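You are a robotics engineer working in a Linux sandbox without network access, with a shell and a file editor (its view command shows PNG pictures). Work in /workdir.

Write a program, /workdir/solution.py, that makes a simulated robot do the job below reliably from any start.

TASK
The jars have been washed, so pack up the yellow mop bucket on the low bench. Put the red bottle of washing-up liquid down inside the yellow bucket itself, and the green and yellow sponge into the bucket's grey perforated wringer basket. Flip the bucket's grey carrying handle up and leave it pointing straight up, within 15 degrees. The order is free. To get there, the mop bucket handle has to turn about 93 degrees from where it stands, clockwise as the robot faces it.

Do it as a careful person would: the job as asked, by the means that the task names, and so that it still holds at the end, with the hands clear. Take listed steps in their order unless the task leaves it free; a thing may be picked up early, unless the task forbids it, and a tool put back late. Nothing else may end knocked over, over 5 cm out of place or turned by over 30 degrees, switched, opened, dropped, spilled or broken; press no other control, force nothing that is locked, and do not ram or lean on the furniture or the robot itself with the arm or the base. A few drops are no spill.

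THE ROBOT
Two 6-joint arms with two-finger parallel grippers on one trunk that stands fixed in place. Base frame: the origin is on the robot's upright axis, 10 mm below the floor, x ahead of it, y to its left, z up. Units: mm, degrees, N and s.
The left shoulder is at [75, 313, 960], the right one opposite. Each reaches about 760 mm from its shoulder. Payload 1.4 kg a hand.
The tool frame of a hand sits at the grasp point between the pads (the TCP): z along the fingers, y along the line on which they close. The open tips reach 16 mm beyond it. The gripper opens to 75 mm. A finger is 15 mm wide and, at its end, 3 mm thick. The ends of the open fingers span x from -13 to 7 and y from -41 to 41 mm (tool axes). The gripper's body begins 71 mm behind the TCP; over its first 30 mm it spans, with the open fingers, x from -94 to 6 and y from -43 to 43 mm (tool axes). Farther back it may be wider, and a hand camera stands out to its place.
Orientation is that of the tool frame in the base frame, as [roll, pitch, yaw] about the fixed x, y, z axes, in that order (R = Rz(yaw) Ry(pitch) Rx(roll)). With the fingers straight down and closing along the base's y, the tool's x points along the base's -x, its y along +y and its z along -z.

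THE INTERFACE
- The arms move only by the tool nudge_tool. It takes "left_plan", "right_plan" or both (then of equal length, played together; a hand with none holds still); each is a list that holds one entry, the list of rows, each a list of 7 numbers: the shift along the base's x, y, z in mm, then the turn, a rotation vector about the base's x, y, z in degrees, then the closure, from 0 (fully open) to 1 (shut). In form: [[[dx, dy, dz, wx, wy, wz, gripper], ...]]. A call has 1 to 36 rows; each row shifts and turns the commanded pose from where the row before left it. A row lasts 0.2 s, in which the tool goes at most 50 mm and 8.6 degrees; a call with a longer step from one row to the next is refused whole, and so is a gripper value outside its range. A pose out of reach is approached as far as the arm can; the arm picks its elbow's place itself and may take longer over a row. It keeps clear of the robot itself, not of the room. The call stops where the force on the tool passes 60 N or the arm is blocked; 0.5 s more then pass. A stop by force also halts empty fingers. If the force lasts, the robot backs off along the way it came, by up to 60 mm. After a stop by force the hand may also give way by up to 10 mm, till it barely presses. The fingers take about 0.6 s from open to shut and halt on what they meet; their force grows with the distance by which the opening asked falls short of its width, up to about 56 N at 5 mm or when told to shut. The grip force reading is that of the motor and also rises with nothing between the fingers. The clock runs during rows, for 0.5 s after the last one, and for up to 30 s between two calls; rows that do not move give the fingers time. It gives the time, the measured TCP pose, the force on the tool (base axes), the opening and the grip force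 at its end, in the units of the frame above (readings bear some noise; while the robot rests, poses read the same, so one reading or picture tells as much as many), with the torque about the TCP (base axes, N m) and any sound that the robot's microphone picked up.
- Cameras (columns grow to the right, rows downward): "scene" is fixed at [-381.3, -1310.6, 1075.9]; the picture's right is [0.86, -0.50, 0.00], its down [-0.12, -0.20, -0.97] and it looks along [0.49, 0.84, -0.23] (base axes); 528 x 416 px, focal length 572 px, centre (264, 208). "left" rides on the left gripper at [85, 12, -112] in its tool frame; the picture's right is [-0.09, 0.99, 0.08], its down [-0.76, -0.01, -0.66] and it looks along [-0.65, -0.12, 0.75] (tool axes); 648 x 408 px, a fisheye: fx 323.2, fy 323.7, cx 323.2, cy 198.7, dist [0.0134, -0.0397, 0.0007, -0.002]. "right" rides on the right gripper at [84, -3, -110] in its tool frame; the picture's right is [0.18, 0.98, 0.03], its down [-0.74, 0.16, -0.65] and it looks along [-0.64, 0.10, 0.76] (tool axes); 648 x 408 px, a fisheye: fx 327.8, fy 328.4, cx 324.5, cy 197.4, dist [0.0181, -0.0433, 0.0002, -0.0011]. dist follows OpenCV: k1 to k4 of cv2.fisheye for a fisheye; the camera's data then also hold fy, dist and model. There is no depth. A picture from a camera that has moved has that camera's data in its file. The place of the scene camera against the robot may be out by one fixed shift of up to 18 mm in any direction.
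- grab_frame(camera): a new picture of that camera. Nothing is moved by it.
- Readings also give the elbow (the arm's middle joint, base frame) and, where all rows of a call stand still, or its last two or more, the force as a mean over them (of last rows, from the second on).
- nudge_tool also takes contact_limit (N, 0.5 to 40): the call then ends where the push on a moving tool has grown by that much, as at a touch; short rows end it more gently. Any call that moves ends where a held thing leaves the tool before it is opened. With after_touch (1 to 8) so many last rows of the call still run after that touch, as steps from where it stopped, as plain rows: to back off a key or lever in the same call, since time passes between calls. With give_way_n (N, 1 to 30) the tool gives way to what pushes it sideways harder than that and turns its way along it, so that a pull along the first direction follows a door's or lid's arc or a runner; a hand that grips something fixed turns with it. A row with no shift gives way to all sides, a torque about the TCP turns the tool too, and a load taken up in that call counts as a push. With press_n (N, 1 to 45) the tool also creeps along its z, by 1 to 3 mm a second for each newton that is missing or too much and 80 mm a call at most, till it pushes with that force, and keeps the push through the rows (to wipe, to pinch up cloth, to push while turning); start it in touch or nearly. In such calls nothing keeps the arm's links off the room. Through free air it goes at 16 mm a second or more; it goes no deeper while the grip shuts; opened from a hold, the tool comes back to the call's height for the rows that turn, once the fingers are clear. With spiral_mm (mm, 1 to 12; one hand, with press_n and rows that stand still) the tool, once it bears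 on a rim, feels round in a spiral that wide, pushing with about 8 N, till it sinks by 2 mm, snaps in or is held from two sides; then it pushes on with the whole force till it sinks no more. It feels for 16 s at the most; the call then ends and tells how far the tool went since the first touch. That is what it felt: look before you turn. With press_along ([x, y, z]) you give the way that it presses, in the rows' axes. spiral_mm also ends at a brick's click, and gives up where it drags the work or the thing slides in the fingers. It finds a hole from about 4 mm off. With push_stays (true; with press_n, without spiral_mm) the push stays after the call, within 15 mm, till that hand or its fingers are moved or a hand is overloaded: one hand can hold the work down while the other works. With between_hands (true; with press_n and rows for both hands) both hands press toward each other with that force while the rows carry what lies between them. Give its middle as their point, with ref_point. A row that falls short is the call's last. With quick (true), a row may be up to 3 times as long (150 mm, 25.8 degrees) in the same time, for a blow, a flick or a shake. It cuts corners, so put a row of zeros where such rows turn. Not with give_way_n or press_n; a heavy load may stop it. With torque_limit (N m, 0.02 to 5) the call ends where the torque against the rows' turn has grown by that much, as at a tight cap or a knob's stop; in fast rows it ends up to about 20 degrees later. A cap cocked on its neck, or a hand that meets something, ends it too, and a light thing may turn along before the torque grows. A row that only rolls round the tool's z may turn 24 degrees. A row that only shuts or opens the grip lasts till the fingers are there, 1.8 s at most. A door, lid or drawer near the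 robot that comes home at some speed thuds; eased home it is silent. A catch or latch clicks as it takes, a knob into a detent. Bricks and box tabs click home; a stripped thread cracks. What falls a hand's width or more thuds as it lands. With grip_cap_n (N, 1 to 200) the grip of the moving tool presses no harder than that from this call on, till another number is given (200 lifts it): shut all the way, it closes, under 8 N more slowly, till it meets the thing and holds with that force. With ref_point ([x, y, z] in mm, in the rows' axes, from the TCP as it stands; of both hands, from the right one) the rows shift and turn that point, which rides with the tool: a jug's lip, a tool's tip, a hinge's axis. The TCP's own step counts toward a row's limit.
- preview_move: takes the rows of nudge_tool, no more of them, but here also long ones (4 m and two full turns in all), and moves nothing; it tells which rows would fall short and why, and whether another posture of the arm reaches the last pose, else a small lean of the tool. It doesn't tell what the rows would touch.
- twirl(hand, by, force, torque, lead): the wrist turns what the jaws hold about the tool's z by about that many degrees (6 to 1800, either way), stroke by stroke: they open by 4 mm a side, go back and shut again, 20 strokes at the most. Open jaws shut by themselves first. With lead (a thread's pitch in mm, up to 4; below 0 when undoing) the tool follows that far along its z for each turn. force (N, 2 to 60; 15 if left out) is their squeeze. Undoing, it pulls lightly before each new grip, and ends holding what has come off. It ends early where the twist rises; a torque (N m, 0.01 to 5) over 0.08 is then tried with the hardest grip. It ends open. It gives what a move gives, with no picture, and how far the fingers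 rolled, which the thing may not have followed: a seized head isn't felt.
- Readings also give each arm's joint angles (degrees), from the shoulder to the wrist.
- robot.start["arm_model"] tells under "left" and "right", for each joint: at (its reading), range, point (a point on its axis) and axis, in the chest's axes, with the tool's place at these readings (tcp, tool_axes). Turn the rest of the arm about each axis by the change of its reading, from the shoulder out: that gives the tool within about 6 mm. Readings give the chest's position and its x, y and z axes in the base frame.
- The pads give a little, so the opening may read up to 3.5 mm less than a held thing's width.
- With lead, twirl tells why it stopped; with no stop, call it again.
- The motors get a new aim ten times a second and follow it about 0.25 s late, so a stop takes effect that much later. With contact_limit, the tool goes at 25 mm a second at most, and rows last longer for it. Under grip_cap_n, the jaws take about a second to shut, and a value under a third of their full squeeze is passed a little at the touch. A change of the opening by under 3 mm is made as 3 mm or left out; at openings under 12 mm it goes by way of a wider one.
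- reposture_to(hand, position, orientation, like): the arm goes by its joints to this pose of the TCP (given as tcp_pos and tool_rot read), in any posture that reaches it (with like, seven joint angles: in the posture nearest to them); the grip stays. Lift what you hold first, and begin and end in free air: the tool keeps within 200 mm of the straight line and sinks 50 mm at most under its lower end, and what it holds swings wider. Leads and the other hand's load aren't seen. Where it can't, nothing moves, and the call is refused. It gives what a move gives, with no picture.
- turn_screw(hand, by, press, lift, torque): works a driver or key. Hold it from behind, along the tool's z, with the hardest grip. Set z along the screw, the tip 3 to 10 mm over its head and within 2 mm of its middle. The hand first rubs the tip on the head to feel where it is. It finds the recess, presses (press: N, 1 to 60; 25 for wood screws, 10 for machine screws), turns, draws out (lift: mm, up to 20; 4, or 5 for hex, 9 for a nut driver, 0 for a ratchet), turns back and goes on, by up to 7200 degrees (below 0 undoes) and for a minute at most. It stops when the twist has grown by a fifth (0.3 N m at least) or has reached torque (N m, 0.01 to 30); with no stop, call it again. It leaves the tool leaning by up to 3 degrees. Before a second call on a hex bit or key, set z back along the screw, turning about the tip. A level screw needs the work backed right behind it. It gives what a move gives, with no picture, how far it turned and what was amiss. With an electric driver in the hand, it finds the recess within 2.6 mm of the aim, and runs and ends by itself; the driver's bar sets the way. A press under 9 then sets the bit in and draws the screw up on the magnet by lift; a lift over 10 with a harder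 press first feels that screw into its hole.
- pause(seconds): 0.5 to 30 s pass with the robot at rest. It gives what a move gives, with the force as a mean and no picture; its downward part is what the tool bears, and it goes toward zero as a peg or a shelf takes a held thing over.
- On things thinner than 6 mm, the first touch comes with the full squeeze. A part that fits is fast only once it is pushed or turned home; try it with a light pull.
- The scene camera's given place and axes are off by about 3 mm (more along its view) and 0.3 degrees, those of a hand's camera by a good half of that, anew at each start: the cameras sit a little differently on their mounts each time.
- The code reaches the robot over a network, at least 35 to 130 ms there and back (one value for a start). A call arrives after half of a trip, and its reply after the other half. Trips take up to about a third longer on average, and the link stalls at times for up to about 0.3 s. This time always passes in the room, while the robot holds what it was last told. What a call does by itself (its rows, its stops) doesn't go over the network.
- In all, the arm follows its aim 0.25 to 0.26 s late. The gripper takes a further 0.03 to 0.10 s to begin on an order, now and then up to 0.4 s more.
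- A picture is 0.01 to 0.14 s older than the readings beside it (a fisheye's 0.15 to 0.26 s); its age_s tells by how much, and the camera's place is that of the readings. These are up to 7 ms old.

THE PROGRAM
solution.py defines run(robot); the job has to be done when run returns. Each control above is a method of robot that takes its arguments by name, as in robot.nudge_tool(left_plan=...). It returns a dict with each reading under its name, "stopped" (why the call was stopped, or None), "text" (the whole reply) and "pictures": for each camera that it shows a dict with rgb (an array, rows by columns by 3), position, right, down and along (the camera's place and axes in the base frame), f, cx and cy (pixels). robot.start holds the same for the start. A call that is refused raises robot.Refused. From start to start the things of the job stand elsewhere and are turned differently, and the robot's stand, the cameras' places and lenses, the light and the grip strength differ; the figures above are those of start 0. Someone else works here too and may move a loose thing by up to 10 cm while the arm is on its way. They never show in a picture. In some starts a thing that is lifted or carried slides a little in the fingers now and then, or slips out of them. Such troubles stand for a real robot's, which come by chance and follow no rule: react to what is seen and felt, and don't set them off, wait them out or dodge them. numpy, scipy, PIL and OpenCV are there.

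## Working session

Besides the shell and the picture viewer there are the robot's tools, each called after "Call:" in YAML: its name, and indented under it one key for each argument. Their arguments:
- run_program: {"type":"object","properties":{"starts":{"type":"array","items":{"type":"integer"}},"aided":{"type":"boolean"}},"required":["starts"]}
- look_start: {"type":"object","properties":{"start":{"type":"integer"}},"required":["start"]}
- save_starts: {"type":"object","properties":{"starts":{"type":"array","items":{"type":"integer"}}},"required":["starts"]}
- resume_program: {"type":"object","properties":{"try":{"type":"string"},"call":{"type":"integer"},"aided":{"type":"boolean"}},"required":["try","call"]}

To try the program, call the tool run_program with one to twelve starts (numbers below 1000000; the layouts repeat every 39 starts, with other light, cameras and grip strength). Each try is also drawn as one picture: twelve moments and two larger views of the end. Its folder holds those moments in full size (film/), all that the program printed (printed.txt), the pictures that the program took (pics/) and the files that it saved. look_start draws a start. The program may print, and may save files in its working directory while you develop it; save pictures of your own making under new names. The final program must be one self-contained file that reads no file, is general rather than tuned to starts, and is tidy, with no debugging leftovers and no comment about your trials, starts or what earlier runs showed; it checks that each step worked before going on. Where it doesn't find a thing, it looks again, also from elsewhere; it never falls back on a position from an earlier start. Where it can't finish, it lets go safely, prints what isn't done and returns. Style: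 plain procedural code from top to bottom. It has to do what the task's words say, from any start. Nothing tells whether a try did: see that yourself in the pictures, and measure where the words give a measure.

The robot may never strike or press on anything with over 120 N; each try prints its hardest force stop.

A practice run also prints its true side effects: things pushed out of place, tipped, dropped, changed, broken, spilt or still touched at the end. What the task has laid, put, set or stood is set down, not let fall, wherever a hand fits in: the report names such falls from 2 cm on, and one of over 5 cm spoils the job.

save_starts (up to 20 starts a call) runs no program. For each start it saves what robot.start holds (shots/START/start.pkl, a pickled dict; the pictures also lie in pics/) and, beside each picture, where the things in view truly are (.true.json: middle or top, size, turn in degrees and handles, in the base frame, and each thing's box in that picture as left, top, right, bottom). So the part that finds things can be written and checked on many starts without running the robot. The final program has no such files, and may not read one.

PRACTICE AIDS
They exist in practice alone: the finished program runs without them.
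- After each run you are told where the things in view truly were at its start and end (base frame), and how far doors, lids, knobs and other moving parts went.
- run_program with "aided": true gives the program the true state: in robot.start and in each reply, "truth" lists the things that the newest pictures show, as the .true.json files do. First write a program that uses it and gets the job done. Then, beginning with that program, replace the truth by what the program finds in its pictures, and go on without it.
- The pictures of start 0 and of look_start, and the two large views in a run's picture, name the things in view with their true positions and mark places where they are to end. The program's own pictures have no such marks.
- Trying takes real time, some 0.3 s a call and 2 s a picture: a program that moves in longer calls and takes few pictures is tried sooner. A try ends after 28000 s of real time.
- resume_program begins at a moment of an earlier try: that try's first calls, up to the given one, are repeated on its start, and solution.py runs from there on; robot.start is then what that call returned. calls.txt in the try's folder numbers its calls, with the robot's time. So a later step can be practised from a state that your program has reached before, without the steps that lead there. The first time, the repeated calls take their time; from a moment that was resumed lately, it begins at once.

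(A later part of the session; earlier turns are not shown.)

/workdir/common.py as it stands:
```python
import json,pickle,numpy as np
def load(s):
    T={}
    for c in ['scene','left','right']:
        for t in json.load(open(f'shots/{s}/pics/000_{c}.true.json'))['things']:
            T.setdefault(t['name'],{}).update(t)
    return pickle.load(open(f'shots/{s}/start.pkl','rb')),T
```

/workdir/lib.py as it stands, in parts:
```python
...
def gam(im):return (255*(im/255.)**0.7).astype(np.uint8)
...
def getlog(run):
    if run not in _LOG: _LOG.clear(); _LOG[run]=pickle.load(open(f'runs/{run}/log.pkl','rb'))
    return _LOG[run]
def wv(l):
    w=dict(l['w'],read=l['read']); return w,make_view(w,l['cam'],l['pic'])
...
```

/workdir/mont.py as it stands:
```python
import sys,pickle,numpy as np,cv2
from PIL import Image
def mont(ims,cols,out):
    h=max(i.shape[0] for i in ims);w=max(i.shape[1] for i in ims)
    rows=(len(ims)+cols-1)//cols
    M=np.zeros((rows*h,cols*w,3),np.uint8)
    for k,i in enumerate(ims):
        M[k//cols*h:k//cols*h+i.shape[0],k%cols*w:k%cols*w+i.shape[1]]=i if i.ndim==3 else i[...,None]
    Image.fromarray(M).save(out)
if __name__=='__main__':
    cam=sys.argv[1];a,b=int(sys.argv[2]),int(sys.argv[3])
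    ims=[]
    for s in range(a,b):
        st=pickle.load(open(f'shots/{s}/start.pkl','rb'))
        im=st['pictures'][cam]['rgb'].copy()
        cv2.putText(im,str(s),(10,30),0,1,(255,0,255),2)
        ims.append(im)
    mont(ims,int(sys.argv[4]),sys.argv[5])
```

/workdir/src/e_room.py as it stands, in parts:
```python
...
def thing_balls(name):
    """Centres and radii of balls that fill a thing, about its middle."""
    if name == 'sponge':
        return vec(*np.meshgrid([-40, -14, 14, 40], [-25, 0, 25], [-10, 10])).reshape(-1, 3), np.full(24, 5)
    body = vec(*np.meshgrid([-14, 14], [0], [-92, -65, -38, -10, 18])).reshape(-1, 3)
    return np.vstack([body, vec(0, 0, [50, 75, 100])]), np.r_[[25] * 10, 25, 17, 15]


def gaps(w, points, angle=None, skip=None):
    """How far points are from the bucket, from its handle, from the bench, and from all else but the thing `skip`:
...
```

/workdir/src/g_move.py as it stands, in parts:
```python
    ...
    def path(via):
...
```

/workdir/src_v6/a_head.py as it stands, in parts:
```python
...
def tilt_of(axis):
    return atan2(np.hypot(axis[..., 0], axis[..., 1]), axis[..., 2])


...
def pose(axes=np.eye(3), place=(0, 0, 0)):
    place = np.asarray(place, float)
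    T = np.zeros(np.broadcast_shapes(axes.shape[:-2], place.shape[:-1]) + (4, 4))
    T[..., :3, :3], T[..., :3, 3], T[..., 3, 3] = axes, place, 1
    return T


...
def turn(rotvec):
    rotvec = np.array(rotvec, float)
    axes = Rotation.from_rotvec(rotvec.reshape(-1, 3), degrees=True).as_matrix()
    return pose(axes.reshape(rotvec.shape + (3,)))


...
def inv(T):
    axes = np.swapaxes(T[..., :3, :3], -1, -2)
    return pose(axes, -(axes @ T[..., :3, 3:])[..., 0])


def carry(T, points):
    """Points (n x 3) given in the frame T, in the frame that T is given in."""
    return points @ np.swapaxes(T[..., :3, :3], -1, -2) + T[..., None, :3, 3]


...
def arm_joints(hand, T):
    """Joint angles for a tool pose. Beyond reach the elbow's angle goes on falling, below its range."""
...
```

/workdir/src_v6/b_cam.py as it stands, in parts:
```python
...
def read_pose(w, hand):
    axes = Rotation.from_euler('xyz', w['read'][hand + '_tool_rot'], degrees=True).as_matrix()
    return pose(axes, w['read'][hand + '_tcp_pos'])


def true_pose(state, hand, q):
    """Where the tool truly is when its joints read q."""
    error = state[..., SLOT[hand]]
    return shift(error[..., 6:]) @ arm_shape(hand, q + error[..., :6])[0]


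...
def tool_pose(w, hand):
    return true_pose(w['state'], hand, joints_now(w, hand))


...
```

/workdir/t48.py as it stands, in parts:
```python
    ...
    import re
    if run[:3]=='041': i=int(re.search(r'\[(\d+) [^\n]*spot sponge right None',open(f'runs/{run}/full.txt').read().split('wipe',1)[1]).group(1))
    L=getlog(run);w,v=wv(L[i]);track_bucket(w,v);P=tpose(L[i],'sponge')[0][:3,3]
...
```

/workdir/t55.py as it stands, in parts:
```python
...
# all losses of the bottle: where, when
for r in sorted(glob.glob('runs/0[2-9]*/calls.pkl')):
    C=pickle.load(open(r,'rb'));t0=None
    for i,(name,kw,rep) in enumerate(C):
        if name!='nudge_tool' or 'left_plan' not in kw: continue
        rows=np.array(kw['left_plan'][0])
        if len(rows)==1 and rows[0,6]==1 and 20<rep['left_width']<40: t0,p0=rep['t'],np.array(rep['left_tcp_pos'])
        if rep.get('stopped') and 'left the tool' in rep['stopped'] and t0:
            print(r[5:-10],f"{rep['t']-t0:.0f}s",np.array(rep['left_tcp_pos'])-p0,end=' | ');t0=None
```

View /workdir/v/a.png

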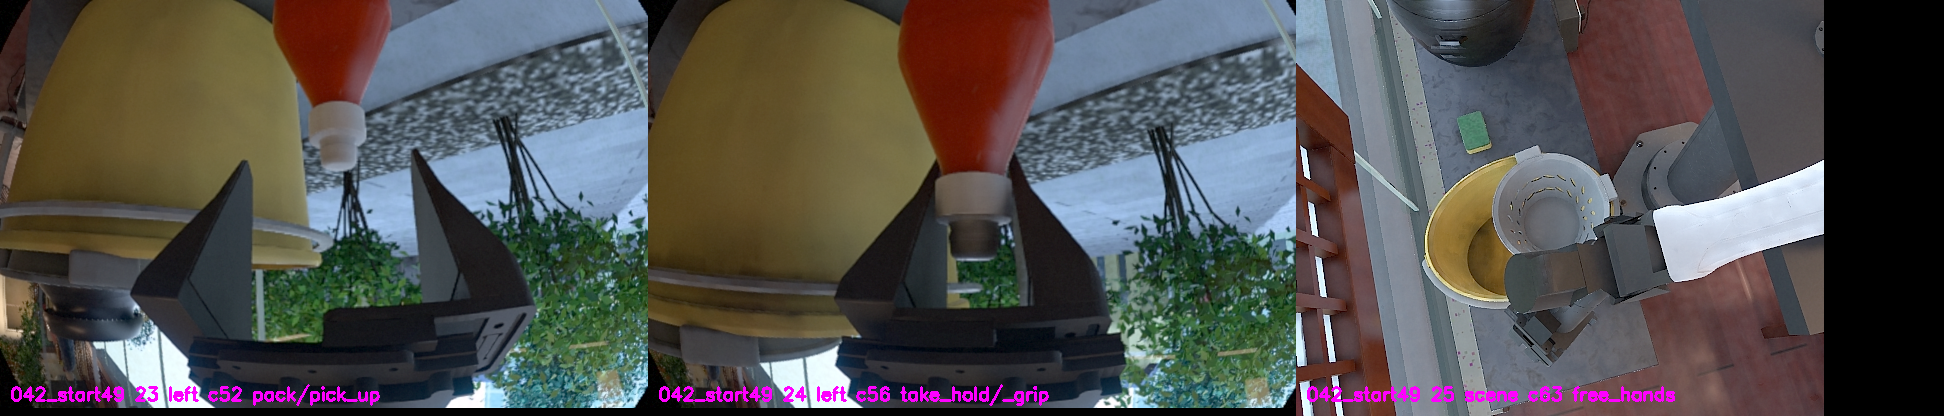

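```bash
cd /workdir && export OMP_NUM_THREADS=1 OPENBLAS_NUM_THREADS=1 && cat > t56.py <<'E'
from lib import *
R=[]
for r in sorted(glob.glob('runs/0[2-9]*/calls.pkl')):
    C=pickle.load(open(r,'rb'));cur=None
    for i,(name,kw,rep) in enumerate(C):
        if name!='nudge_tool' or 'left_plan' not in kw: continue
        rows=np.array(kw['left_plan'][0])
        if len(rows)==1 and rows[0,6]==1 and 20<rep['left_width']<33: cur=dict(run=r[5:-10].replace('start',''),t0=rep['t'],w=[rep['left_width']],end='?',z=rep['left_tcp_pos'][2],zm=0);R.append(cur);continue
        if cur is None: continue
        cur['zm']=max(cur['zm'],rep['left_tcp_pos'][2]-cur['z'])
        if rep.get('stopped') and 'left the tool' in rep['stopped'] or rep['left_width']<5: cur['end']='lift' if rep['t']-cur['t0']<5 else 'carry';cur=None
        elif rows[-1,6]<1: cur['end']='ok' if cur['zm']>200 else 'other';cur=None
        else: cur['w'].append(rep['left_width'])
for c in R:
    if c['end']=='carry': print(c['run'],c['w'])
print('lift',sorted(c['w'][0] for c in R if c['end']=='lift'))
ok=[c for c in R if c['end']=='ok'];print('ok',len(ok),np.percentile([np.median(c['w'][1:4]) for c in ok],[0,2,5,10,25,50,75,100]))
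for c in ok:
    if min(c['w'])<29.4: print(c['run'],c['w'][:9])
E
python t56.py
```

```text
023_38 [29.7, 29.7, 29.7, 29.7, 29.7, 29.7, 23.0, 23.0, 23.0, 23.0]
034_32 [30.0, 30.0]
042_49 [29.0, 28.5, 28.5, 28.5, 28.5]
lift [29.0, 29.1, 29.1, 29.9, 29.9, 30.0, 30.0, 30.0, 30.0, 30.0, 30.1, 30.1, 30.1, 30.2, 30.2, 30.2, 30.2, 30.4, 30.4, 30.8, 30.8, 30.9, 32.1, 32.2]
ok 73 [23.5  28.69 29.16 29.22 29.8  30.   30.   32.2 ]
020_2 [29.2, 29.2, 29.2, 29.2, 29.2, 29.2, 29.2, 29.2, 29.2]
021_1 [29.1, 29.1, 29.1, 29.1, 29.1, 29.1, 29.1, 29.1, 29.1]
022_14 [29.8, 29.8, 29.8, 29.8, 29.8, 29.8, 29.2, 29.2, 29.2]
022_16 [28.6, 28.6, 28.6, 28.6, 28.6, 28.6, 28.6, 28.6, 28.6]
023_26 [28.8, 28.8, 28.8, 28.8, 28.8, 28.8, 28.4, 28.4, 28.4]
024_0 [29.4, 29.4, 29.4, 29.4, 29.4, 29.4, 29.4, 29.4, 29.4]
024_34 [29.2, 29.2, 29.2, 29.2, 29.2, 27.6, 27.6, 27.6, 26.5]
030_35 [29.3, 29.3, 29.3, 29.3, 29.3, 29.3, 29.3, 29.3, 29.3]
033_14 [23.6, 23.5, 23.5, 23.5, 23.5, 23.5, 23.5, 23.5, 23.5]
033_14 [29.2, 29.2, 29.2, 29.2, 29.2, 29.2, 29.2, 29.2, 29.2]
036_80 [29.2, 29.2, 29.2, 28.1, 28.1, 28.1, 28.1, 28.1, 28.1]
```

Call:
run_program:
  starts: [2040,2041,2042,2043,2044,2045,2046,2047,2048,2049,2050,2051]
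  aided: true

```text
start 2040: the program ran to its end; ended at 631 s after 267 calls; force stops 0; side effects: none; picture: runs/043_start2040/film.png
truly, at the start (base frame, mm): washing-up liquid middle [342.0, 364.0, 495.0], turned 151.0 degrees; sponge middle [396.0, -144.0, 399.0]; mop bucket top [479.0, 94.0, 540.0], turned 179.0 degrees; mop bucket handle middle [545.0, 186.0, 624.0], turned to 93.0 degrees (shut 93.0, open -93.0)
truly, at the end (base frame, mm): washing-up liquid middle [490.0, 94.0, 412.0], turned 112.0 degrees; sponge middle [455.0, 80.0, 556.0]; mop bucket top [456.0, 85.0, 540.0], turned -180.0 degrees; mop bucket handle middle [521.0, 87.0, 722.0], turned to 1.0 degrees (shut 93.0, open -93.0); jar lid middle [510.0, -564.0, 800.0], turned -40.0 degrees
truly, parts that move: mop bucket handle turns from 93 (shut) to -93 (open) degrees: 93 at the start, 1 to 93 on the way, 1 at the end
! 60 heard: thud
Mishap: stopped in row 33 (left hand): the held thing left the tool; the commanded pose is
Mishap: the bottle is not to be seen on the bench
Mishap: the bottle is not to be seen on the bench
Mishap: the bottle is not to be seen on the bench
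Mishap: the bottle is not to be seen on the bench
Mishap: the bottle is not to be seen on the bench
Not done: putting the bottle in.

start 2041: the program ran to its end; ended at 409 s after 182 calls; force stops 0; side effects: none; picture: runs/043_start2041/film.png
truly, at the start (base frame, mm): washing-up liquid middle [429.0, 295.0, 497.0], turned 115.0 degrees; mop bucket top [434.0, 70.0, 389.0], turned 4.0 degrees; sponge middle [458.0, -137.0, 401.0]; mop bucket top [588.0, 80.0, 542.0], turned 4.0 degrees; mop bucket handle middle [530.0, -16.0, 626.0], turned to 93.0 degrees (shut 93.0, open -93.0); mop bucket middle [524.0, 76.0, 530.0], turned 4.0 degrees
truly, at the end (base frame, mm): washing-up liquid middle [418.0, 74.0, 501.0], turned 111.0 degrees; sponge middle [591.0, 77.0, 558.0]; mop bucket handle middle [521.0, 75.0, 724.0], turned to 1.2 degrees (shut 93.0, open -93.0); jar lid middle [648.0, -467.0, 802.0], turned -98.0 degrees
truly, parts that move: mop bucket handle turns from 93 (shut) to -93 (open) degrees: 93 at the start, 1.2 to 93 on the way, 1.2 at the end
Done: the bucket is packed and its handle is up.

start 2042: the program ran to its end; ended at 461 s after 201 calls; force stops 0; side effects: none; picture: runs/043_start2042/film.png
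truly, at the start (base frame, mm): washing-up liquid middle [605.0, 348.0, 501.0], turned -124.0 degrees; mop bucket top [637.0, 45.0, 393.0], turned -175.0 degrees; sponge middle [556.0, -199.0, 405.0]; mop bucket top [482.0, 32.0, 546.0], turned -175.0 degrees; mop bucket handle middle [539.0, 130.0, 630.0], turned to 93.0 degrees (shut 93.0, open -93.0)
truly, at the end (base frame, mm): washing-up liquid middle [623.0, 60.0, 505.0], turned -59.0 degrees; sponge middle [455.0, 22.0, 562.0]; mop bucket top [459.0, 21.0, 546.0], turned -175.0 degrees; mop bucket handle middle [523.0, 30.0, 728.0], turned to 2.2 degrees (shut 93.0, open -93.0); jar lid middle [570.0, -505.0, 806.0], turned -83.0 degrees
truly, parts that move: mop bucket handle turns from 93 (shut) to -93 (open) degrees: 93 at the start, 2.2 to 93 on the way, 2.2 at the end
Done: the bucket is packed and its handle is up.

start 2043: the program ran to its end; ended at 291 s after 152 calls; force stops 0; side effects: none; picture: runs/043_start2043/film.png
truly, at the start (base frame, mm): washing-up liquid middle [528.0, 198.0, 495.0], turned 59.0 degrees; sponge middle [451.0, -242.0, 399.0]; mop bucket top [595.0, -52.0, 540.0], turned -8.0 degrees; mop bucket handle middle [517.0, -135.0, 624.0], turned to 93.0 degrees (shut 93.0, open -93.0); jar lid middle [553.0, -550.0, 800.0], turned -46.0 degrees
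truly, at the end (base frame, mm): washing-up liquid middle [429.0, -26.0, 499.0], turned 76.0 degrees; sponge middle [587.0, -49.0, 556.0]; mop bucket top [594.0, -46.0, 540.0], turned -7.0 degrees; mop bucket handle middle [529.0, -42.0, 721.0], turned to 2.3 degrees (shut 93.0, open -93.0); jar lid middle [553.0, -550.0, 800.0], turned -46.0 degrees
truly, parts that move: mop bucket handle turns from 93 (shut) to -93 (open) degrees: 93 at the start, 2.3 to 93 on the way, 2.3 at the end
Mishap: the sponge is no longer where it was
Done: the bucket is packed and its handle is up.

start 2044: the program ran to its end; ended at 297 s after 141 calls; force stops 0; side effects: none; picture: runs/043_start2044/film.png
truly, at the start (base frame, mm): washing-up liquid middle [494.0, 365.0, 486.0], turned -77.0 degrees; mop bucket top [586.0, 99.0, 377.0], turned -169.0 degrees; sponge middle [441.0, -146.0, 390.0]; mop bucket top [434.0, 70.0, 530.0], turned -169.0 degrees; mop bucket handle middle [480.0, 173.0, 614.0], turned to 93.0 degrees (shut 93.0, open -93.0)
truly, at the end (base frame, mm): washing-up liquid middle [591.0, 121.0, 490.0], turned -45.0 degrees; sponge middle [429.0, 67.0, 547.0]; mop bucket top [434.0, 69.0, 530.0], turned -169.0 degrees; mop bucket handle middle [497.0, 85.0, 712.0], turned to 2.1 degrees (shut 93.0, open -93.0); jar lid middle [503.0, -590.0, 790.0], turned -86.0 degrees
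truly, parts that move: mop bucket handle turns from 93 (shut) to -93 (open) degrees: 93 at the start, 2.1 to 93 on the way, 2.1 at the end
Done: the bucket is packed and its handle is up.

start 2045: the program ran to its end; ended at 439 s after 204 calls; force stops 0; side effects: none; picture: runs/043_start2045/film.png
truly, at the start (base frame, mm): washing-up liquid middle [536.0, 434.0, 501.0], turned -146.0 degrees; mop bucket top [668.0, 144.0, 392.0], turned -172.0 degrees; sponge middle [433.0, -164.0, 404.0]; mop bucket top [514.0, 123.0, 545.0], turned -172.0 degrees; mop bucket handle middle [566.0, 224.0, 629.0], turned to 93.0 degrees (shut 93.0, open -93.0)
truly, at the end (base frame, mm): washing-up liquid middle [701.0, 137.0, 505.0], turned -96.0 degrees; mop bucket top [667.0, 140.0, 392.0], turned -175.0 degrees; sponge middle [519.0, 130.0, 561.0]; mop bucket top [513.0, 126.0, 545.0], turned -175.0 degrees; mop bucket handle middle [577.0, 134.0, 727.0], turned to 1.3 degrees (shut 93.0, open -93.0)
truly, parts that move: mop bucket handle turns from 93 (shut) to -93 (open) degrees: 93 at the start, 1.3 to 93 on the way, 1.3 at the end
Done: the bucket is packed and its handle is up.

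start 2046: the program ran to its end; ended at 265 s after 125 calls; force stops 0; side effects: none; picture: runs/043_start2046/film.png
truly, at the start (base frame, mm): washing-up liquid middle [450.0, 424.0, 503.0], turned 2.0 degrees; mop bucket top [466.0, 171.0, 395.0], turned -87.0 degrees; sponge middle [421.0, -188.0, 407.0]; mop bucket top [475.0, 16.0, 548.0], turned -87.0 degrees; mop bucket handle middle [379.0, 76.0, 632.0], turned to 93.0 degrees (shut 93.0, open -93.0)
truly, at the end (base frame, mm): washing-up liquid middle [468.0, 170.0, 507.0], turned 76.0 degrees; sponge middle [471.0, 12.0, 564.0]; mop bucket top [477.0, 14.0, 548.0], turned -86.0 degrees; mop bucket handle middle [473.0, 79.0, 730.0], turned to 0.0 degrees (shut 93.0, open -93.0); jar lid middle [604.0, -450.0, 808.0], turned -51.0 degrees
truly, parts that move: mop bucket handle turns from 93 (shut) to -93 (open) degrees: 93 at the start, 0 to 93 on the way, 0 at the end
Done: the bucket is packed and its handle is up.

start 2047: the program ran to its end; ended at 365 s after 167 calls; force stops 0; side effects: sponge was let fall 4 cm into its place; picture: runs/043_start2047/film.png
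truly, at the start (base frame, mm): washing-up liquid middle [551.0, 301.0, 492.0], turned -80.0 degrees; sponge middle [501.0, -204.0, 395.0]; mop bucket handle middle [556.0, -57.0, 620.0], turned to 93.0 degrees (shut 93.0, open -93.0)
truly, at the end (base frame, mm): washing-up liquid middle [476.0, 38.0, 496.0], turned -88.0 degrees; sponge middle [636.0, 19.0, 552.0]; mop bucket top [633.0, 20.0, 536.0], turned -7.0 degrees; mop bucket handle middle [569.0, 30.0, 718.0], turned to -1.7 degrees (shut 93.0, open -93.0)
truly, parts that move: mop bucket handle turns from 93 (shut) to -93 (open) degrees: 93 at the start, -1.7 to 93 on the way, -1.7 at the end
Done: the bucket is packed and its handle is up.

start 2048: the program ran to its end; ended at 477 s after 212 calls; force stops 0; side effects: none; picture: runs/043_start2048/film.png
truly, at the start (base frame, mm): washing-up liquid middle [529.0, 232.0, 487.0], turned -93.0 degrees; sponge middle [412.0, -291.0, 391.0]; mop bucket handle middle [552.0, -91.0, 616.0], turned to 93.0 degrees (shut 93.0, open -93.0)
truly, at the end (base frame, mm): washing-up liquid middle [452.0, 12.0, 491.0], turned -80.0 degrees; sponge middle [615.0, -3.0, 548.0]; mop bucket top [618.0, -6.0, 532.0], turned -7.0 degrees; mop bucket handle middle [553.0, 2.0, 714.0], turned to -0.1 degrees (shut 93.0, open -93.0); jar lid middle [502.0, -590.0, 792.0], turned -64.0 degrees
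truly, parts that move: mop bucket handle turns from 93 (shut) to -93 (open) degrees: 93 at the start, -0.1 to 93 on the way, -0.1 at the end
Mishap: the sponge is no longer where it was
Done: the bucket is packed and its handle is up.

start 2049: the program ran to its end; ended at 705 s after 266 calls; force stops 0; side effects: none; picture: runs/043_start2049/film.png
truly, at the start (base frame, mm): washing-up liquid middle [397.0, 406.0, 499.0], turned 65.0 degrees; mop bucket top [431.0, 176.0, 390.0], turned -16.0 degrees; sponge middle [558.0, -81.0, 403.0]; mop bucket top [580.0, 133.0, 543.0], turned -16.0 degrees; mop bucket handle middle [492.0, 62.0, 628.0], turned to 93.0 degrees (shut 93.0, open -93.0); mop bucket middle [518.0, 151.0, 531.0], turned -16.0 degrees
truly, at the end (base frame, mm): washing-up liquid middle [415.0, 155.0, 503.0], turned 43.0 degrees; mop bucket top [429.0, 151.0, 390.0], turned -3.0 degrees; sponge middle [582.0, 149.0, 560.0]; mop bucket top [584.0, 143.0, 543.0], turned -3.0 degrees; mop bucket handle middle [519.0, 147.0, 725.0], turned to 0.1 degrees (shut 93.0, open -93.0); jar lid middle [528.0, -507.0, 803.0], turned -107.0 degrees
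truly, parts that move: mop bucket handle turns from 93 (shut) to -93 (open) degrees: 93 at the start, 0.1 to 93 on the way, 0.1 at the end
Mishap: the sponge is no longer where it was
! 175 the left forearm leant on something, up to 5 N
Done: the bucket is packed and its handle is up.

start 2050: the program ran to its end; ended at 447 s after 201 calls; force stops 0; side effects: none; picture: runs/043_start2050/film.png
truly, at the start (base frame, mm): washing-up liquid middle [397.0, 354.0, 500.0], turned -86.0 degrees; sponge middle [483.0, -240.0, 404.0]; mop bucket top [660.0, 116.0, 544.0], turned 0.0 degrees; mop bucket handle middle [595.0, 24.0, 629.0], turned to 93.0 degrees (shut 93.0, open -93.0)
truly, at the end (base frame, mm): washing-up liquid middle [503.0, 112.0, 504.0], turned -117.0 degrees; sponge middle [660.0, 116.0, 561.0]; mop bucket top [662.0, 111.0, 544.0], turned 0.0 degrees; mop bucket handle middle [598.0, 107.0, 726.0], turned to 2.4 degrees (shut 93.0, open -93.0); jar lid middle [570.0, -493.0, 804.0], turned -48.0 degrees
truly, parts that move: mop bucket handle turns from 93 (shut) to -93 (open) degrees: 93 at the start, 2.4 to 93 on the way, 2.4 at the end
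Mishap: stopped in row 6 (left hand): the held thing left the tool; the commanded pose is 
Done: the bucket is packed and its handle is up.

start 2051: the program ran to its end; ended at 316 s after 156 calls; force stops 0; side effects: none; picture: runs/043_start2051/film.png
truly, at the start (base frame, mm): washing-up liquid middle [440.0, 278.0, 489.0], turned -169.0 degrees; sponge middle [398.0, -251.0, 393.0]; mop bucket top [609.0, -19.0, 534.0], turned 1.0 degrees; mop bucket handle middle [546.0, -112.0, 618.0], turned to 93.0 degrees (shut 93.0, open -93.0); jar lid middle [541.0, -500.0, 794.0], turned -98.0 degrees
truly, at the end (base frame, mm): washing-up liquid middle [432.0, -13.0, 493.0], turned 83.0 degrees; sponge middle [605.0, -16.0, 550.0]; mop bucket handle middle [543.0, -21.0, 716.0], turned to 0.5 degrees (shut 93.0, open -93.0); jar lid middle [541.0, -500.0, 794.0], turned -98.0 degrees
truly, parts that move: mop bucket handle turns from 93 (shut) to -93 (open) degrees: 93 at the start, 0.5 to 93 on the way, 0.5 at the end
Done: the bucket is packed and its handle is up.
```

```bash
cd /workdir && export OMP_NUM_THREADS=1 OPENBLAS_NUM_THREADS=1 && python t45.py '043*' && cat > t57.py <<'E'
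from lib import *
np.set_printoptions(precision=0)
for run in sys.argv[1:]:
    L=getlog(run);C=pickle.load(open(f'runs/{run}/calls.pkl','rb'))
    k=[i for i,c in enumerate(C) if 'left the tool' in (c[2].get('stopped') or '') and len(c[1].get('left_plan',[[]])[0])>13][0]
    l=[l for l in L if int(l['tag'].split()[0][1:])<=k][-1];w,v=wv(l);held=inv(tool_pose(w,'left'))@w['bottle']
    w['read']=C[k-1][2];T=read_pose(w,'left');rows=np.array(C[k][1]['left_plan'][0]);P,r=thing_balls('bottle')
    print(run,C[k][2]['stopped'][:20],C[k-1][2]['t'],C[k][2]['t'],C[k][2]['left_tcp_pos'])
    for i,row in enumerate(rows):
        T=pose((turn(row[3:6])@T)[:3,:3],T[:3,3]+row[:3]);q=arm_joints('left',T);B=true_pose(w['state'],'left',q)@held
        if i%3==2: print(i+1,T[:3,3],'step',np.array([np.linalg.norm(row[:3]),np.linalg.norm(row[3:6])]),'tilt',round(tilt_of(B[:3,2])),'gaps',(gaps(w,carry(B,P),skip='bottle')-r).min(1),q)
E
python t57.py 042_start49 043_start2040 034_start32
```

```text
043_2040 24 w 30.0 slope 33 cap [-7.  1. -0.] tilt -1 [(4, 0.0)]
043_2041 50 w 29.9 slope 28 cap [-5. -1. -2.] tilt 0 
043_2042 24 w 30.2 slope 27 cap [-9. -3.  2.] tilt 1 
043_2043 36 w 30.0 slope 28 cap [-3. -0. -4.] tilt 1 
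043_2044 14 w 30.0 slope 22 cap [-3. -1. -2.] tilt 1 
043_2045 24 w 30.2 slope 36 cap [-4. -1. -2.] tilt 1 
043_2046 14 w 30.1 slope 10 cap [-4. -1. -1.] tilt 1 
043_2047 41 w 29.9 slope 28 cap [-4. -0. -1.] tilt 1 
043_2048 63 w 30.1 slope 28 cap [-5. -2.  2.] tilt 1 
043_2049 70 w 30.0 slope 29 cap [-4.  1. -3.] tilt 2 
043_2050 48 w 30.0 slope 27 cap [-8. -0.  0.] tilt 1 [(0, 0.0)]
043_2050 54 w 29.8 slope 29 cap [-6.  1.  1.] tilt 1 
043_2051 35 w 30.1 slope 10 cap [-2.  1. -3.] tilt 1 
042_start49 stopped in row 27 (l 141.2 150.8 [527.3, 340.7, 877.0]
3 [543. 378. 627.] step [7. 1.] tilt 1 gaps [ 77.  69.  43. 378.] [ 16.  69.  89.  -4. 119.  42.]
6 [549. 385. 661.] step [13.  3.] tilt 3 gaps [ 78.  60.  79. 372.] [ 16.  62.  94.  -7. 116.  35.]
9 [547. 394. 703.] step [15.  5.] tilt 4 gaps [ 78.  68. 122. 359.] [ 16.  54. 101.  -9. 110.  23.]
12 [533. 404. 751.] step [18.  6.] tilt 3 gaps [ 88.  78. 171. 340.] [ 15.  43. 107.  -8. 100.   9.]
15 [503. 421. 798.] step [23.  7.] tilt 5 gaps [110.  99. 219. 296.] [ 15.  32. 115.  -5.  88.  -6.]
18 [403. 443. 823.] step [37.  7.] tilt 4 gaps [156. 148. 243. 198.] [ 20.  14. 133.  -2.  78. -20.]
21 [352. 444. 855.] step [16.  2.] tilt 3 gaps [180. 177. 275. 143.] [ 21.   2. 137.  10.  72. -29.]
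24 [451. 397. 863.] step [36.  4.] tilt 3 gaps [102. 105. 283. 232.] [ 10.  16. 118.  14.  73. -28.]
27 [527. 331. 872.] step [33.  3.] tilt 3 gaps [ 40.  59. 292. 223.] [  0.  27. 100.  21.  74. -27.]
30 [577. 261. 881.] step [27.  3.] tilt 4 gaps [ 34.  60. 301. 214.] [ -7.  37.  83.  27.  74. -26.]
33 [603. 205. 888.] step [18.  2.] tilt 4 gaps [ 39.  84. 308. 207.] [-13.  44.  69.  33.  75. -24.]
36 [614. 171. 892.] step [10.  1.] tilt 4 gaps [ 40. 100. 312. 202.] [-16.  48.  60.  37.  76. -24.]
043_start2040 stopped in row 33 (l 141.7 152.0 [631.3, 91.5, 901.4]
3 [343. 359. 636.] step [7. 0.] tilt 1 gaps [145. 129.  47. 195.] [  1.  53. 141. -33.  59. -57.]
6 [360. 368. 670.] step [16.  1.] tilt 2 gaps [140. 124.  81. 188.] [  3.  44. 141. -26.  59. -56.]
9 [377. 384. 727.] step [22.  1.] tilt 3 gaps [144. 133. 138. 180.] [  6.  31. 139. -13.  60. -55.]
12 [362. 401. 792.] step [25.  1.] tilt 3 gaps [166. 156. 204. 152.] [  8.  16. 138.   5.  58. -58.]
15 [333. 406. 870.] step [28.  1.] tilt 3 gaps [185. 181. 281. 108.] [ 10.  -3. 136.  26.  58. -60.]
18 [417. 368. 876.] step [38.  6.] tilt 3 gaps [123. 127. 288. 195.] [  3.  10. 121.  26.  60. -53.]
21 [508. 301. 884.] step [38.  6.] tilt 2 gaps [ 59.  73. 295. 220.] [ -6.  24. 101.  27.  64. -43.]
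24 [576. 220. 893.] step [34.  6.] tilt 3 gaps [ 37.  64. 304. 211.] [-13.  37.  80.  31.  68. -33.]
27 [612. 148. 901.] step [23.  4.] tilt 3 gaps [ 48.  74. 312. 203.] [-19.  48.  61.  37.  72. -26.]
30 [626. 102. 906.] step [12.  2.] tilt 4 gaps [ 61.  86. 317. 199.] [-22.  56.  45.  42.  75. -21.]
33 [631.  76. 908.] step [7. 1.] tilt 4 gaps [ 64.  86. 319. 196.] [-24.  61.  35.  47.  76. -19.]
36 [631.  64. 909.] step [2. 0.] tilt 4 gaps [ 62.  85. 320. 196.] [-25.  64.  29.  49.  77. -18.]
034_start32 stopped in row 19 (l 333.2 337.8 [443.4, 346.7, 638.9]
3 [375. 332. 568.] step [7. 0.] tilt 75 gaps [157. 288. 104. 262.] [  0.  72. 132. -55.  79.  -2.]
6 [391. 335. 583.] step [7. 0.] tilt 74 gaps [153. 287. 118. 262.] [  1.  68. 130. -49.  80.  -2.]
9 [399. 337. 597.] step [5. 0.] tilt 73 gaps [152. 288. 128. 258.] [  2.  64. 130. -44.  82.  -1.]
12 [406. 340. 610.] step [5. 0.] tilt 72 gaps [151. 289. 137. 254.] [  3.  60. 129. -39.  83.  -0.]
15 [414. 342. 618.] step [4. 0.] tilt 71 gaps [149. 290. 141. 257.] [  4.  58. 127. -33.  84.   1.]
18 [422. 344. 626.] step [4. 0.] tilt 69 gaps [147. 292. 145. 258.] [  4.  56. 125. -29.  85.   1.]
21 [428. 347. 634.] step [3. 0.] tilt 68 gaps [146. 294. 150. 259.] [  5.  55. 123. -24.  86.   2.]
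24 [434. 348. 636.] step [2. 1.] tilt 67 gaps [147. 296. 147. 263.] [  6.  55. 120. -20.  87.   2.]
27 [438. 350. 636.] step [2. 0.] tilt 66 gaps [147. 298. 144. 266.] [  6.  55. 118. -17.  87.   3.]
30 [442. 351. 637.] step [1. 0.] tilt 64 gaps [148. 299. 141. 269.] [  6.  56. 116. -14.  88.   3.]
33 [444. 352. 638.] step [1. 0.] tilt 64 gaps [148. 300. 140. 271.] [  7.  56. 114. -12.  88.   3.]
36 [446. 353. 639.] step [1. 0.] tilt 63 gaps [149. 301. 139. 272.] [  7.  56. 113. -10.  89.   4.]
```

```bash
cd /workdir && export OMP_NUM_THREADS=1 OPENBLAS_NUM_THREADS=1 && cat > t58.py <<'E'
from lib import *
import re
ims=[]
for p in sorted(x for a in sys.argv[1:] for x in glob.glob('runs/'+a)):
    run=os.path.basename(p);txt=open(p+'/full.txt').read()
    for i,wd in re.findall(r'\[(\d+) c\d+ t\d+\] grip (?:take_hold|pick_up) l.* w ([\d.]+) [4-7]\d',txt):
        im=gam(getlog(run)[int(i)]['pic']['rgb'][90:330,210:450]).copy();cv2.putText(im,f'{run[9:]} {wd}',(4,232),0,.6,(255,0,255),2);ims.append(im)
mont(ims,6,'v/a.png')
E
python t58.py '043*' '042*' '034_start32'
```

```text
(no output)
```

View /workdir/v/a.png

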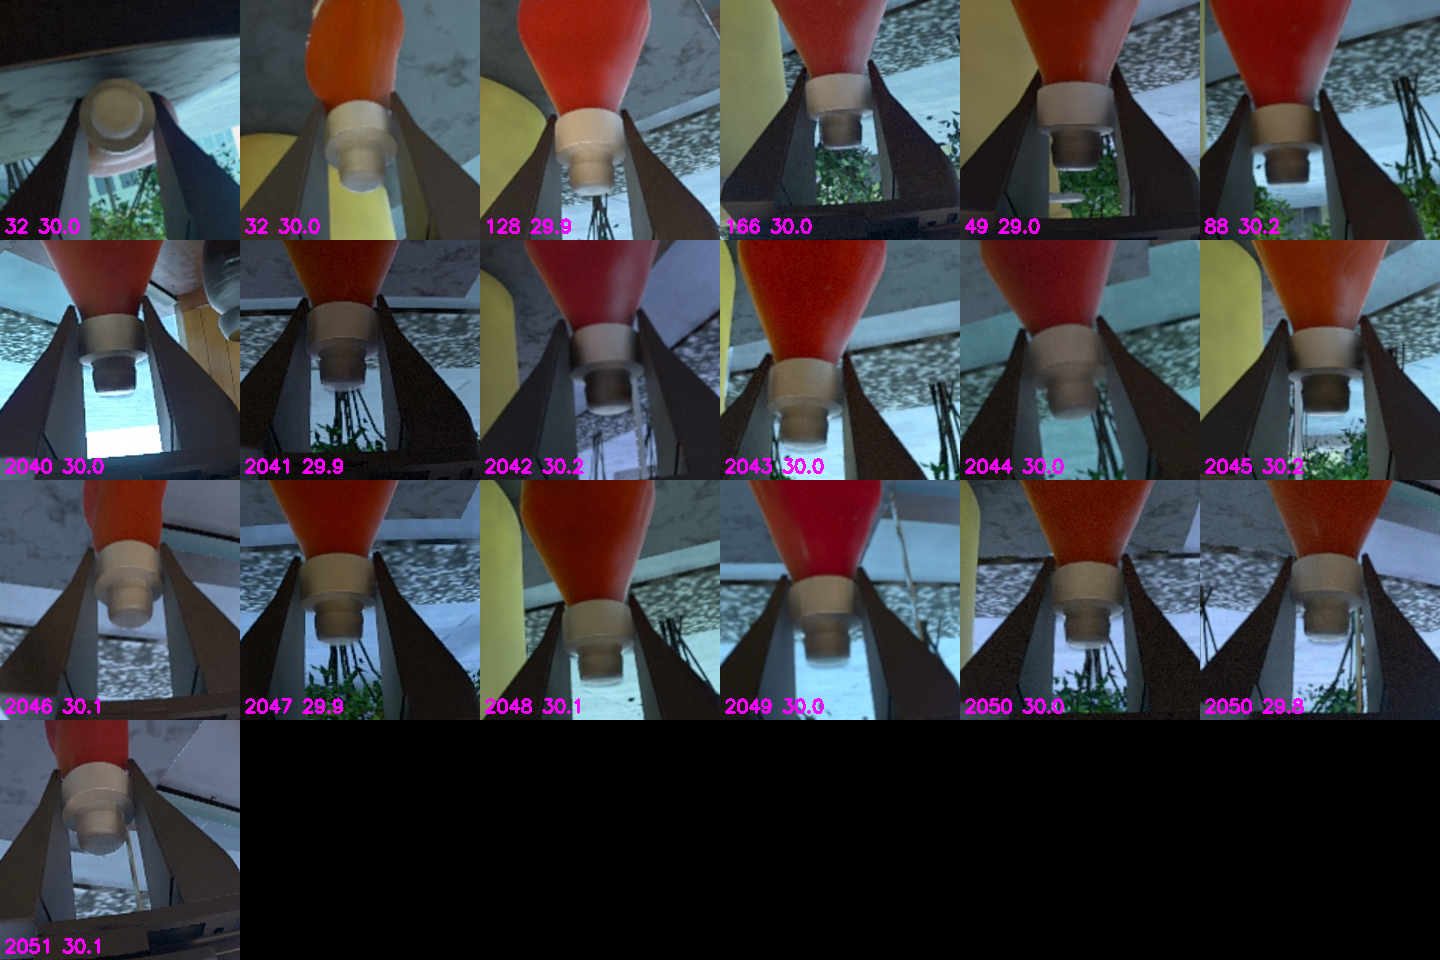

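```bash
cd /workdir && export OMP_NUM_THREADS=1 OPENBLAS_NUM_THREADS=1 && cat > t59.py <<'E'
from lib import *
import re
ims=[]
for p in sorted(x for a in sys.argv[1:] for x in glob.glob('runs/'+a)):
    run=os.path.basename(p);txt=open(p+'/full.txt').read();L=getlog(run)
    for i,wd in re.findall(r'\[(\d+) c\d+ t\d+\] grip (?:take_hold|pick_up) l.* w ([\d.]+) [4-7]\d',txt):
        i=int(i);J=[j for j in range(i+1,min(i+3,len(L))) if L[j]['cam']=='left' and 20<L[j]['read']['left_width']<33]
        if not J: continue
        pair=[gam(L[k]['pic']['rgb'][130:310,270:390]) for k in(i,J[0])]
        im=np.hstack(pair).copy();cv2.putText(im,run[9:],(4,172),0,.5,(255,0,255),2);ims.append(im)
mont(ims,6,'v/a.png')
E
python t59.py '043*' '042*' '041*' '036*'; cat dev_resume.py | head -30
```

```text
_M['dropped']=1
_run2=run
def run(robot):
    pics={}
    for c in('scene','left','right'):
        r=robot.grab_frame(camera=c);pics[c]=r['pictures'][c];robot.start.update(r)
    robot.start['pictures']=pics
    _run2(robot)
```

View /workdir/v/a.png

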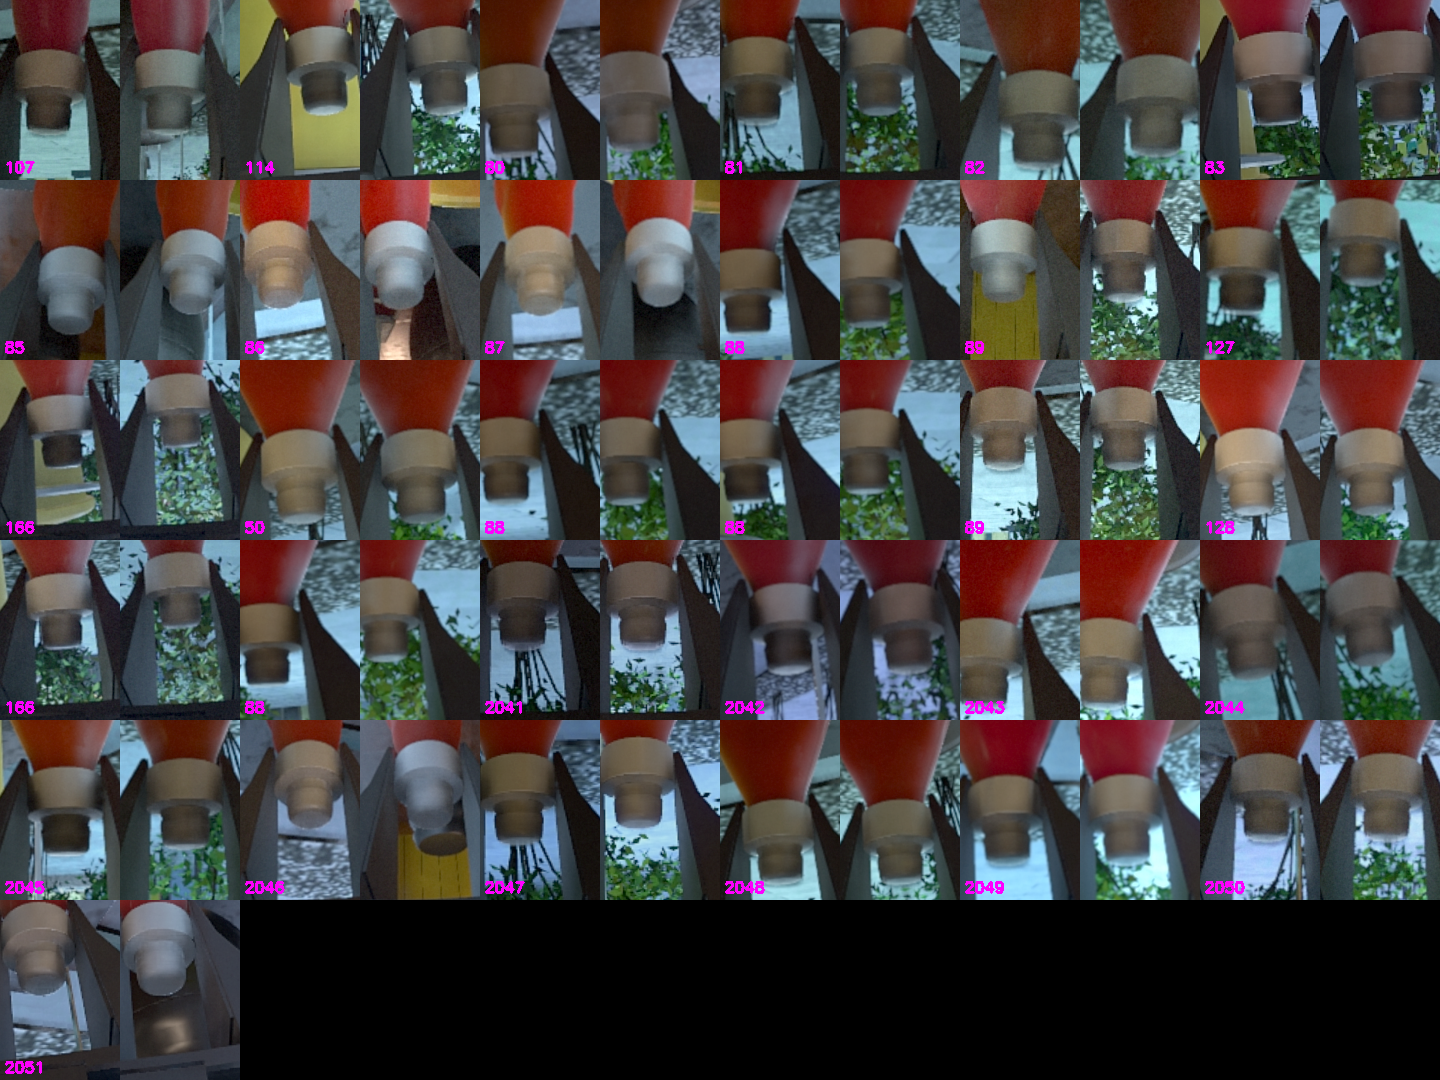

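```bash
cd /workdir && export OMP_NUM_THREADS=1 OPENBLAS_NUM_THREADS=1 && cat > g60.py <<'E'
import pickle,sys,numpy as np
cases={}
for run in('043_start2040','042_start88','042_start166','042_start49'):
    C=pickle.load(open(f'runs/{run}/calls.pkl','rb'))
    k=[i for i,c in enumerate(C) if len(c[1].get('left_plan',[[]])[0])>25 and 20<C[i-1][2].get('left_width',0)<33][0]
    rows=C[k][1]['left_plan'][0]
    if len(rows)==36 and not C[k][2]['stopped'] and C[k+1][0]=='nudge_tool': rows=rows+C[k+1][1]['left_plan'][0]
    cases[tuple(C[k-1][2]['left_tcp_pos'])]=np.round(rows,4).tolist()
    print(run,k,len(rows),C[k-1][2]['t'])
open('solution.py','w').write(f'''import numpy as np,cv2
CASES={cases}
N={sys.argv[1]}
def run(robot):
    a=robot.grab_frame(camera='left');p=np.array(robot.pause(seconds=2)['left_tcp_pos'])
    rows=np.array(CASES[min(CASES,key=lambda k:np.linalg.norm(p-k))])
    rows=np.repeat(rows/([N]*6+[1]),N,0);ims=[a['pictures']['left']['rgb']]
    for i in range(0,len(rows),36):
        r=robot.nudge_tool(left_plan=[rows[i:i+36].tolist()]);print(r['t'],r['left_width'],r['stopped'])
        robot.pause(seconds=.5);ims.append(robot.grab_frame(camera='left')['pictures']['left']['rgb'])
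        if r['stopped']: break
    cv2.imwrite('caps.png',np.hstack([i[110:310,260:390] for i in ims])[...,::-1])
''')
E
python g60.py 1; sed -n 58,63p runs/043_start2040/calls.txt | cut -c1-100
```

```text
58 139.8 s nudge_tool
59 140.8 s nudge_tool
60 141.7 s nudge_tool
61 152.0 s nudge_tool
62 152.8 s reposture_to
63 152.8 s grab_frameTraceback (most recent call last):
  File "/workdir/g60.py", line 5, in <module>
    k=[i for i,c in enumerate(C) if len(c[1].get('left_plan',[[]])[0])>25 and 20<C[i-1][2].get('left_width',0)<33][0]
      ~~~~~~~~~~~~~~~~~~~~~~~~~~~~~~~~~~~~~~~~~~~~~~~~~~~~~~~~~~~~~~~~~~~~~~~~~~~~~~~~~~~~~~~~~~~~~~~~~~~~~~~~~~~~^^^
IndexError: list index out of range
```

```bash
cd /workdir && export OMP_NUM_THREADS=1 OPENBLAS_NUM_THREADS=1 && sed -i 's/\[0\])>25 and/[0])>14 and/' g60.py && python g60.py 1; python - <<'E'
import pickle,numpy as np
np.set_printoptions(precision=0,suppress=True)
for run in('042_start88','042_start166','043_start2044','043_start2047','043_start2045','043_start2042'):
    C=pickle.load(open(f'runs/{run}/calls.pkl','rb'))
    k=[i for i,c in enumerate(C) if len(c[1].get('left_plan',[[]])[0])>14 and 20<C[i-1][2].get('left_width',0)<33][0]
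    print(run,[(i,len(C[i][1]['left_plan'][0]),C[i][2]['t'],C[i][2]['left_width']) for i in range(k-4,k+2) if 'left_plan' in C[i][1]])
E
```

```text
042_start88 [(60, 12, 143.4, 30.2), (61, 4, 144.9, 30.2), (62, 3, 146.1, 30.2), (63, 2, 147.1, 30.2), (64, 36, 158.1, 30.0), (65, 3, 159.3, 30.0)]
042_start166 [(63, 12, 151.2, 30.0), (64, 2, 152.3, 30.0), (65, 2, 153.4, 30.0), (66, 36, 164.8, 29.8), (67, 2, 165.8, 29.8)]
043_start2044 [(35, 4, 100.6, 30.0), (36, 2, 101.6, 30.0), (37, 2, 102.7, 30.0), (38, 2, 103.7, 30.0), (39, 36, 115.1, 29.7), (40, 2, 116.1, 29.7)]
043_start2047 [(109, 12, 260.1, 29.9), (110, 4, 261.5, 29.9), (111, 2, 262.5, 29.9), (112, 23, 270.8, 29.9)]
043_start2045 [(60, 12, 151.5, 30.2), (61, 4, 152.9, 30.2), (62, 3, 154.2, 30.2), (63, 2, 155.2, 30.2), (64, 36, 166.3, 29.9), (65, 4, 167.8, 29.9)]
043_start2042 [(64, 3, 171.0, 30.2), (65, 3, 172.2, 30.2), (66, 3, 173.4, 30.2), (67, 2, 174.4, 30.2), (68, 36, 185.7, 30.2), (69, 16, 189.5, 30.2)]Traceback (most recent call last):
  File "/workdir/g60.py", line 5, in <module>
    k=[i for i,c in enumerate(C) if len(c[1].get('left_plan',[[]])[0])>14 and 20<C[i-1][2].get('left_width',0)<33][0]
      ~~~~~~~~~~~~~~~~~~~~~~~~~~~~~~~~~~~~~~~~~~~~~~~~~~~~~~~~~~~~~~~~~~~~~~~~~~~~~~~~~~~~~~~~~~~~~~~~~~~~~~~~~~~~^^^
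IndexError: list index out of range
```

Call:
resume_program:
  try: "043_start2040"
  call: 60

```text
start 2040: the program ran to its end; ended at 834 s after 241 calls; force stops 0; side effects: none; picture: runs/044_start2040/film.png
truly, at the start (base frame, mm): washing-up liquid middle [342.0, 364.0, 495.0], turned 151.0 degrees; sponge middle [396.0, -144.0, 399.0]; mop bucket top [479.0, 94.0, 540.0], turned 179.0 degrees; mop bucket handle middle [545.0, 186.0, 624.0], turned to 93.0 degrees (shut 93.0, open -93.0)
truly, at the end (base frame, mm): washing-up liquid middle [422.0, 385.0, 408.0], turned 98.0 degrees; sponge middle [380.0, -136.0, 416.0]; mop bucket top [455.0, 89.0, 540.0], turned 179.0 degrees; mop bucket handle middle [520.0, 91.0, 722.0], turned to 1.6 degrees (shut 93.0, open -93.0); jar lid middle [510.0, -564.0, 800.0], turned -40.0 degrees
truly, parts that move: mop bucket handle turns from 93 (shut) to -93 (open) degrees: 93 at the start, 1.6 to 93 on the way, 1.6 at the end
Mishap: the bottle is not to be seen on the bench
Mishap: the bottle is not to be seen on the bench
Mishap: the bottle is not to be seen on the bench
Mishap: the bottle is not to be seen on the bench
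Mishap: the bottle is not to be seen on the bench
Mishap: the fingers did not get round the sponge
Mishap: the sponge is no longer where it was
Mishap: the sponge is no longer where it was
Mishap: the sponge is no longer where it was
Mishap: the sponge is no longer where it was
Mishap: the sponge is no longer where it was
Not done: putting the bottle in, putting the sponge in.
```

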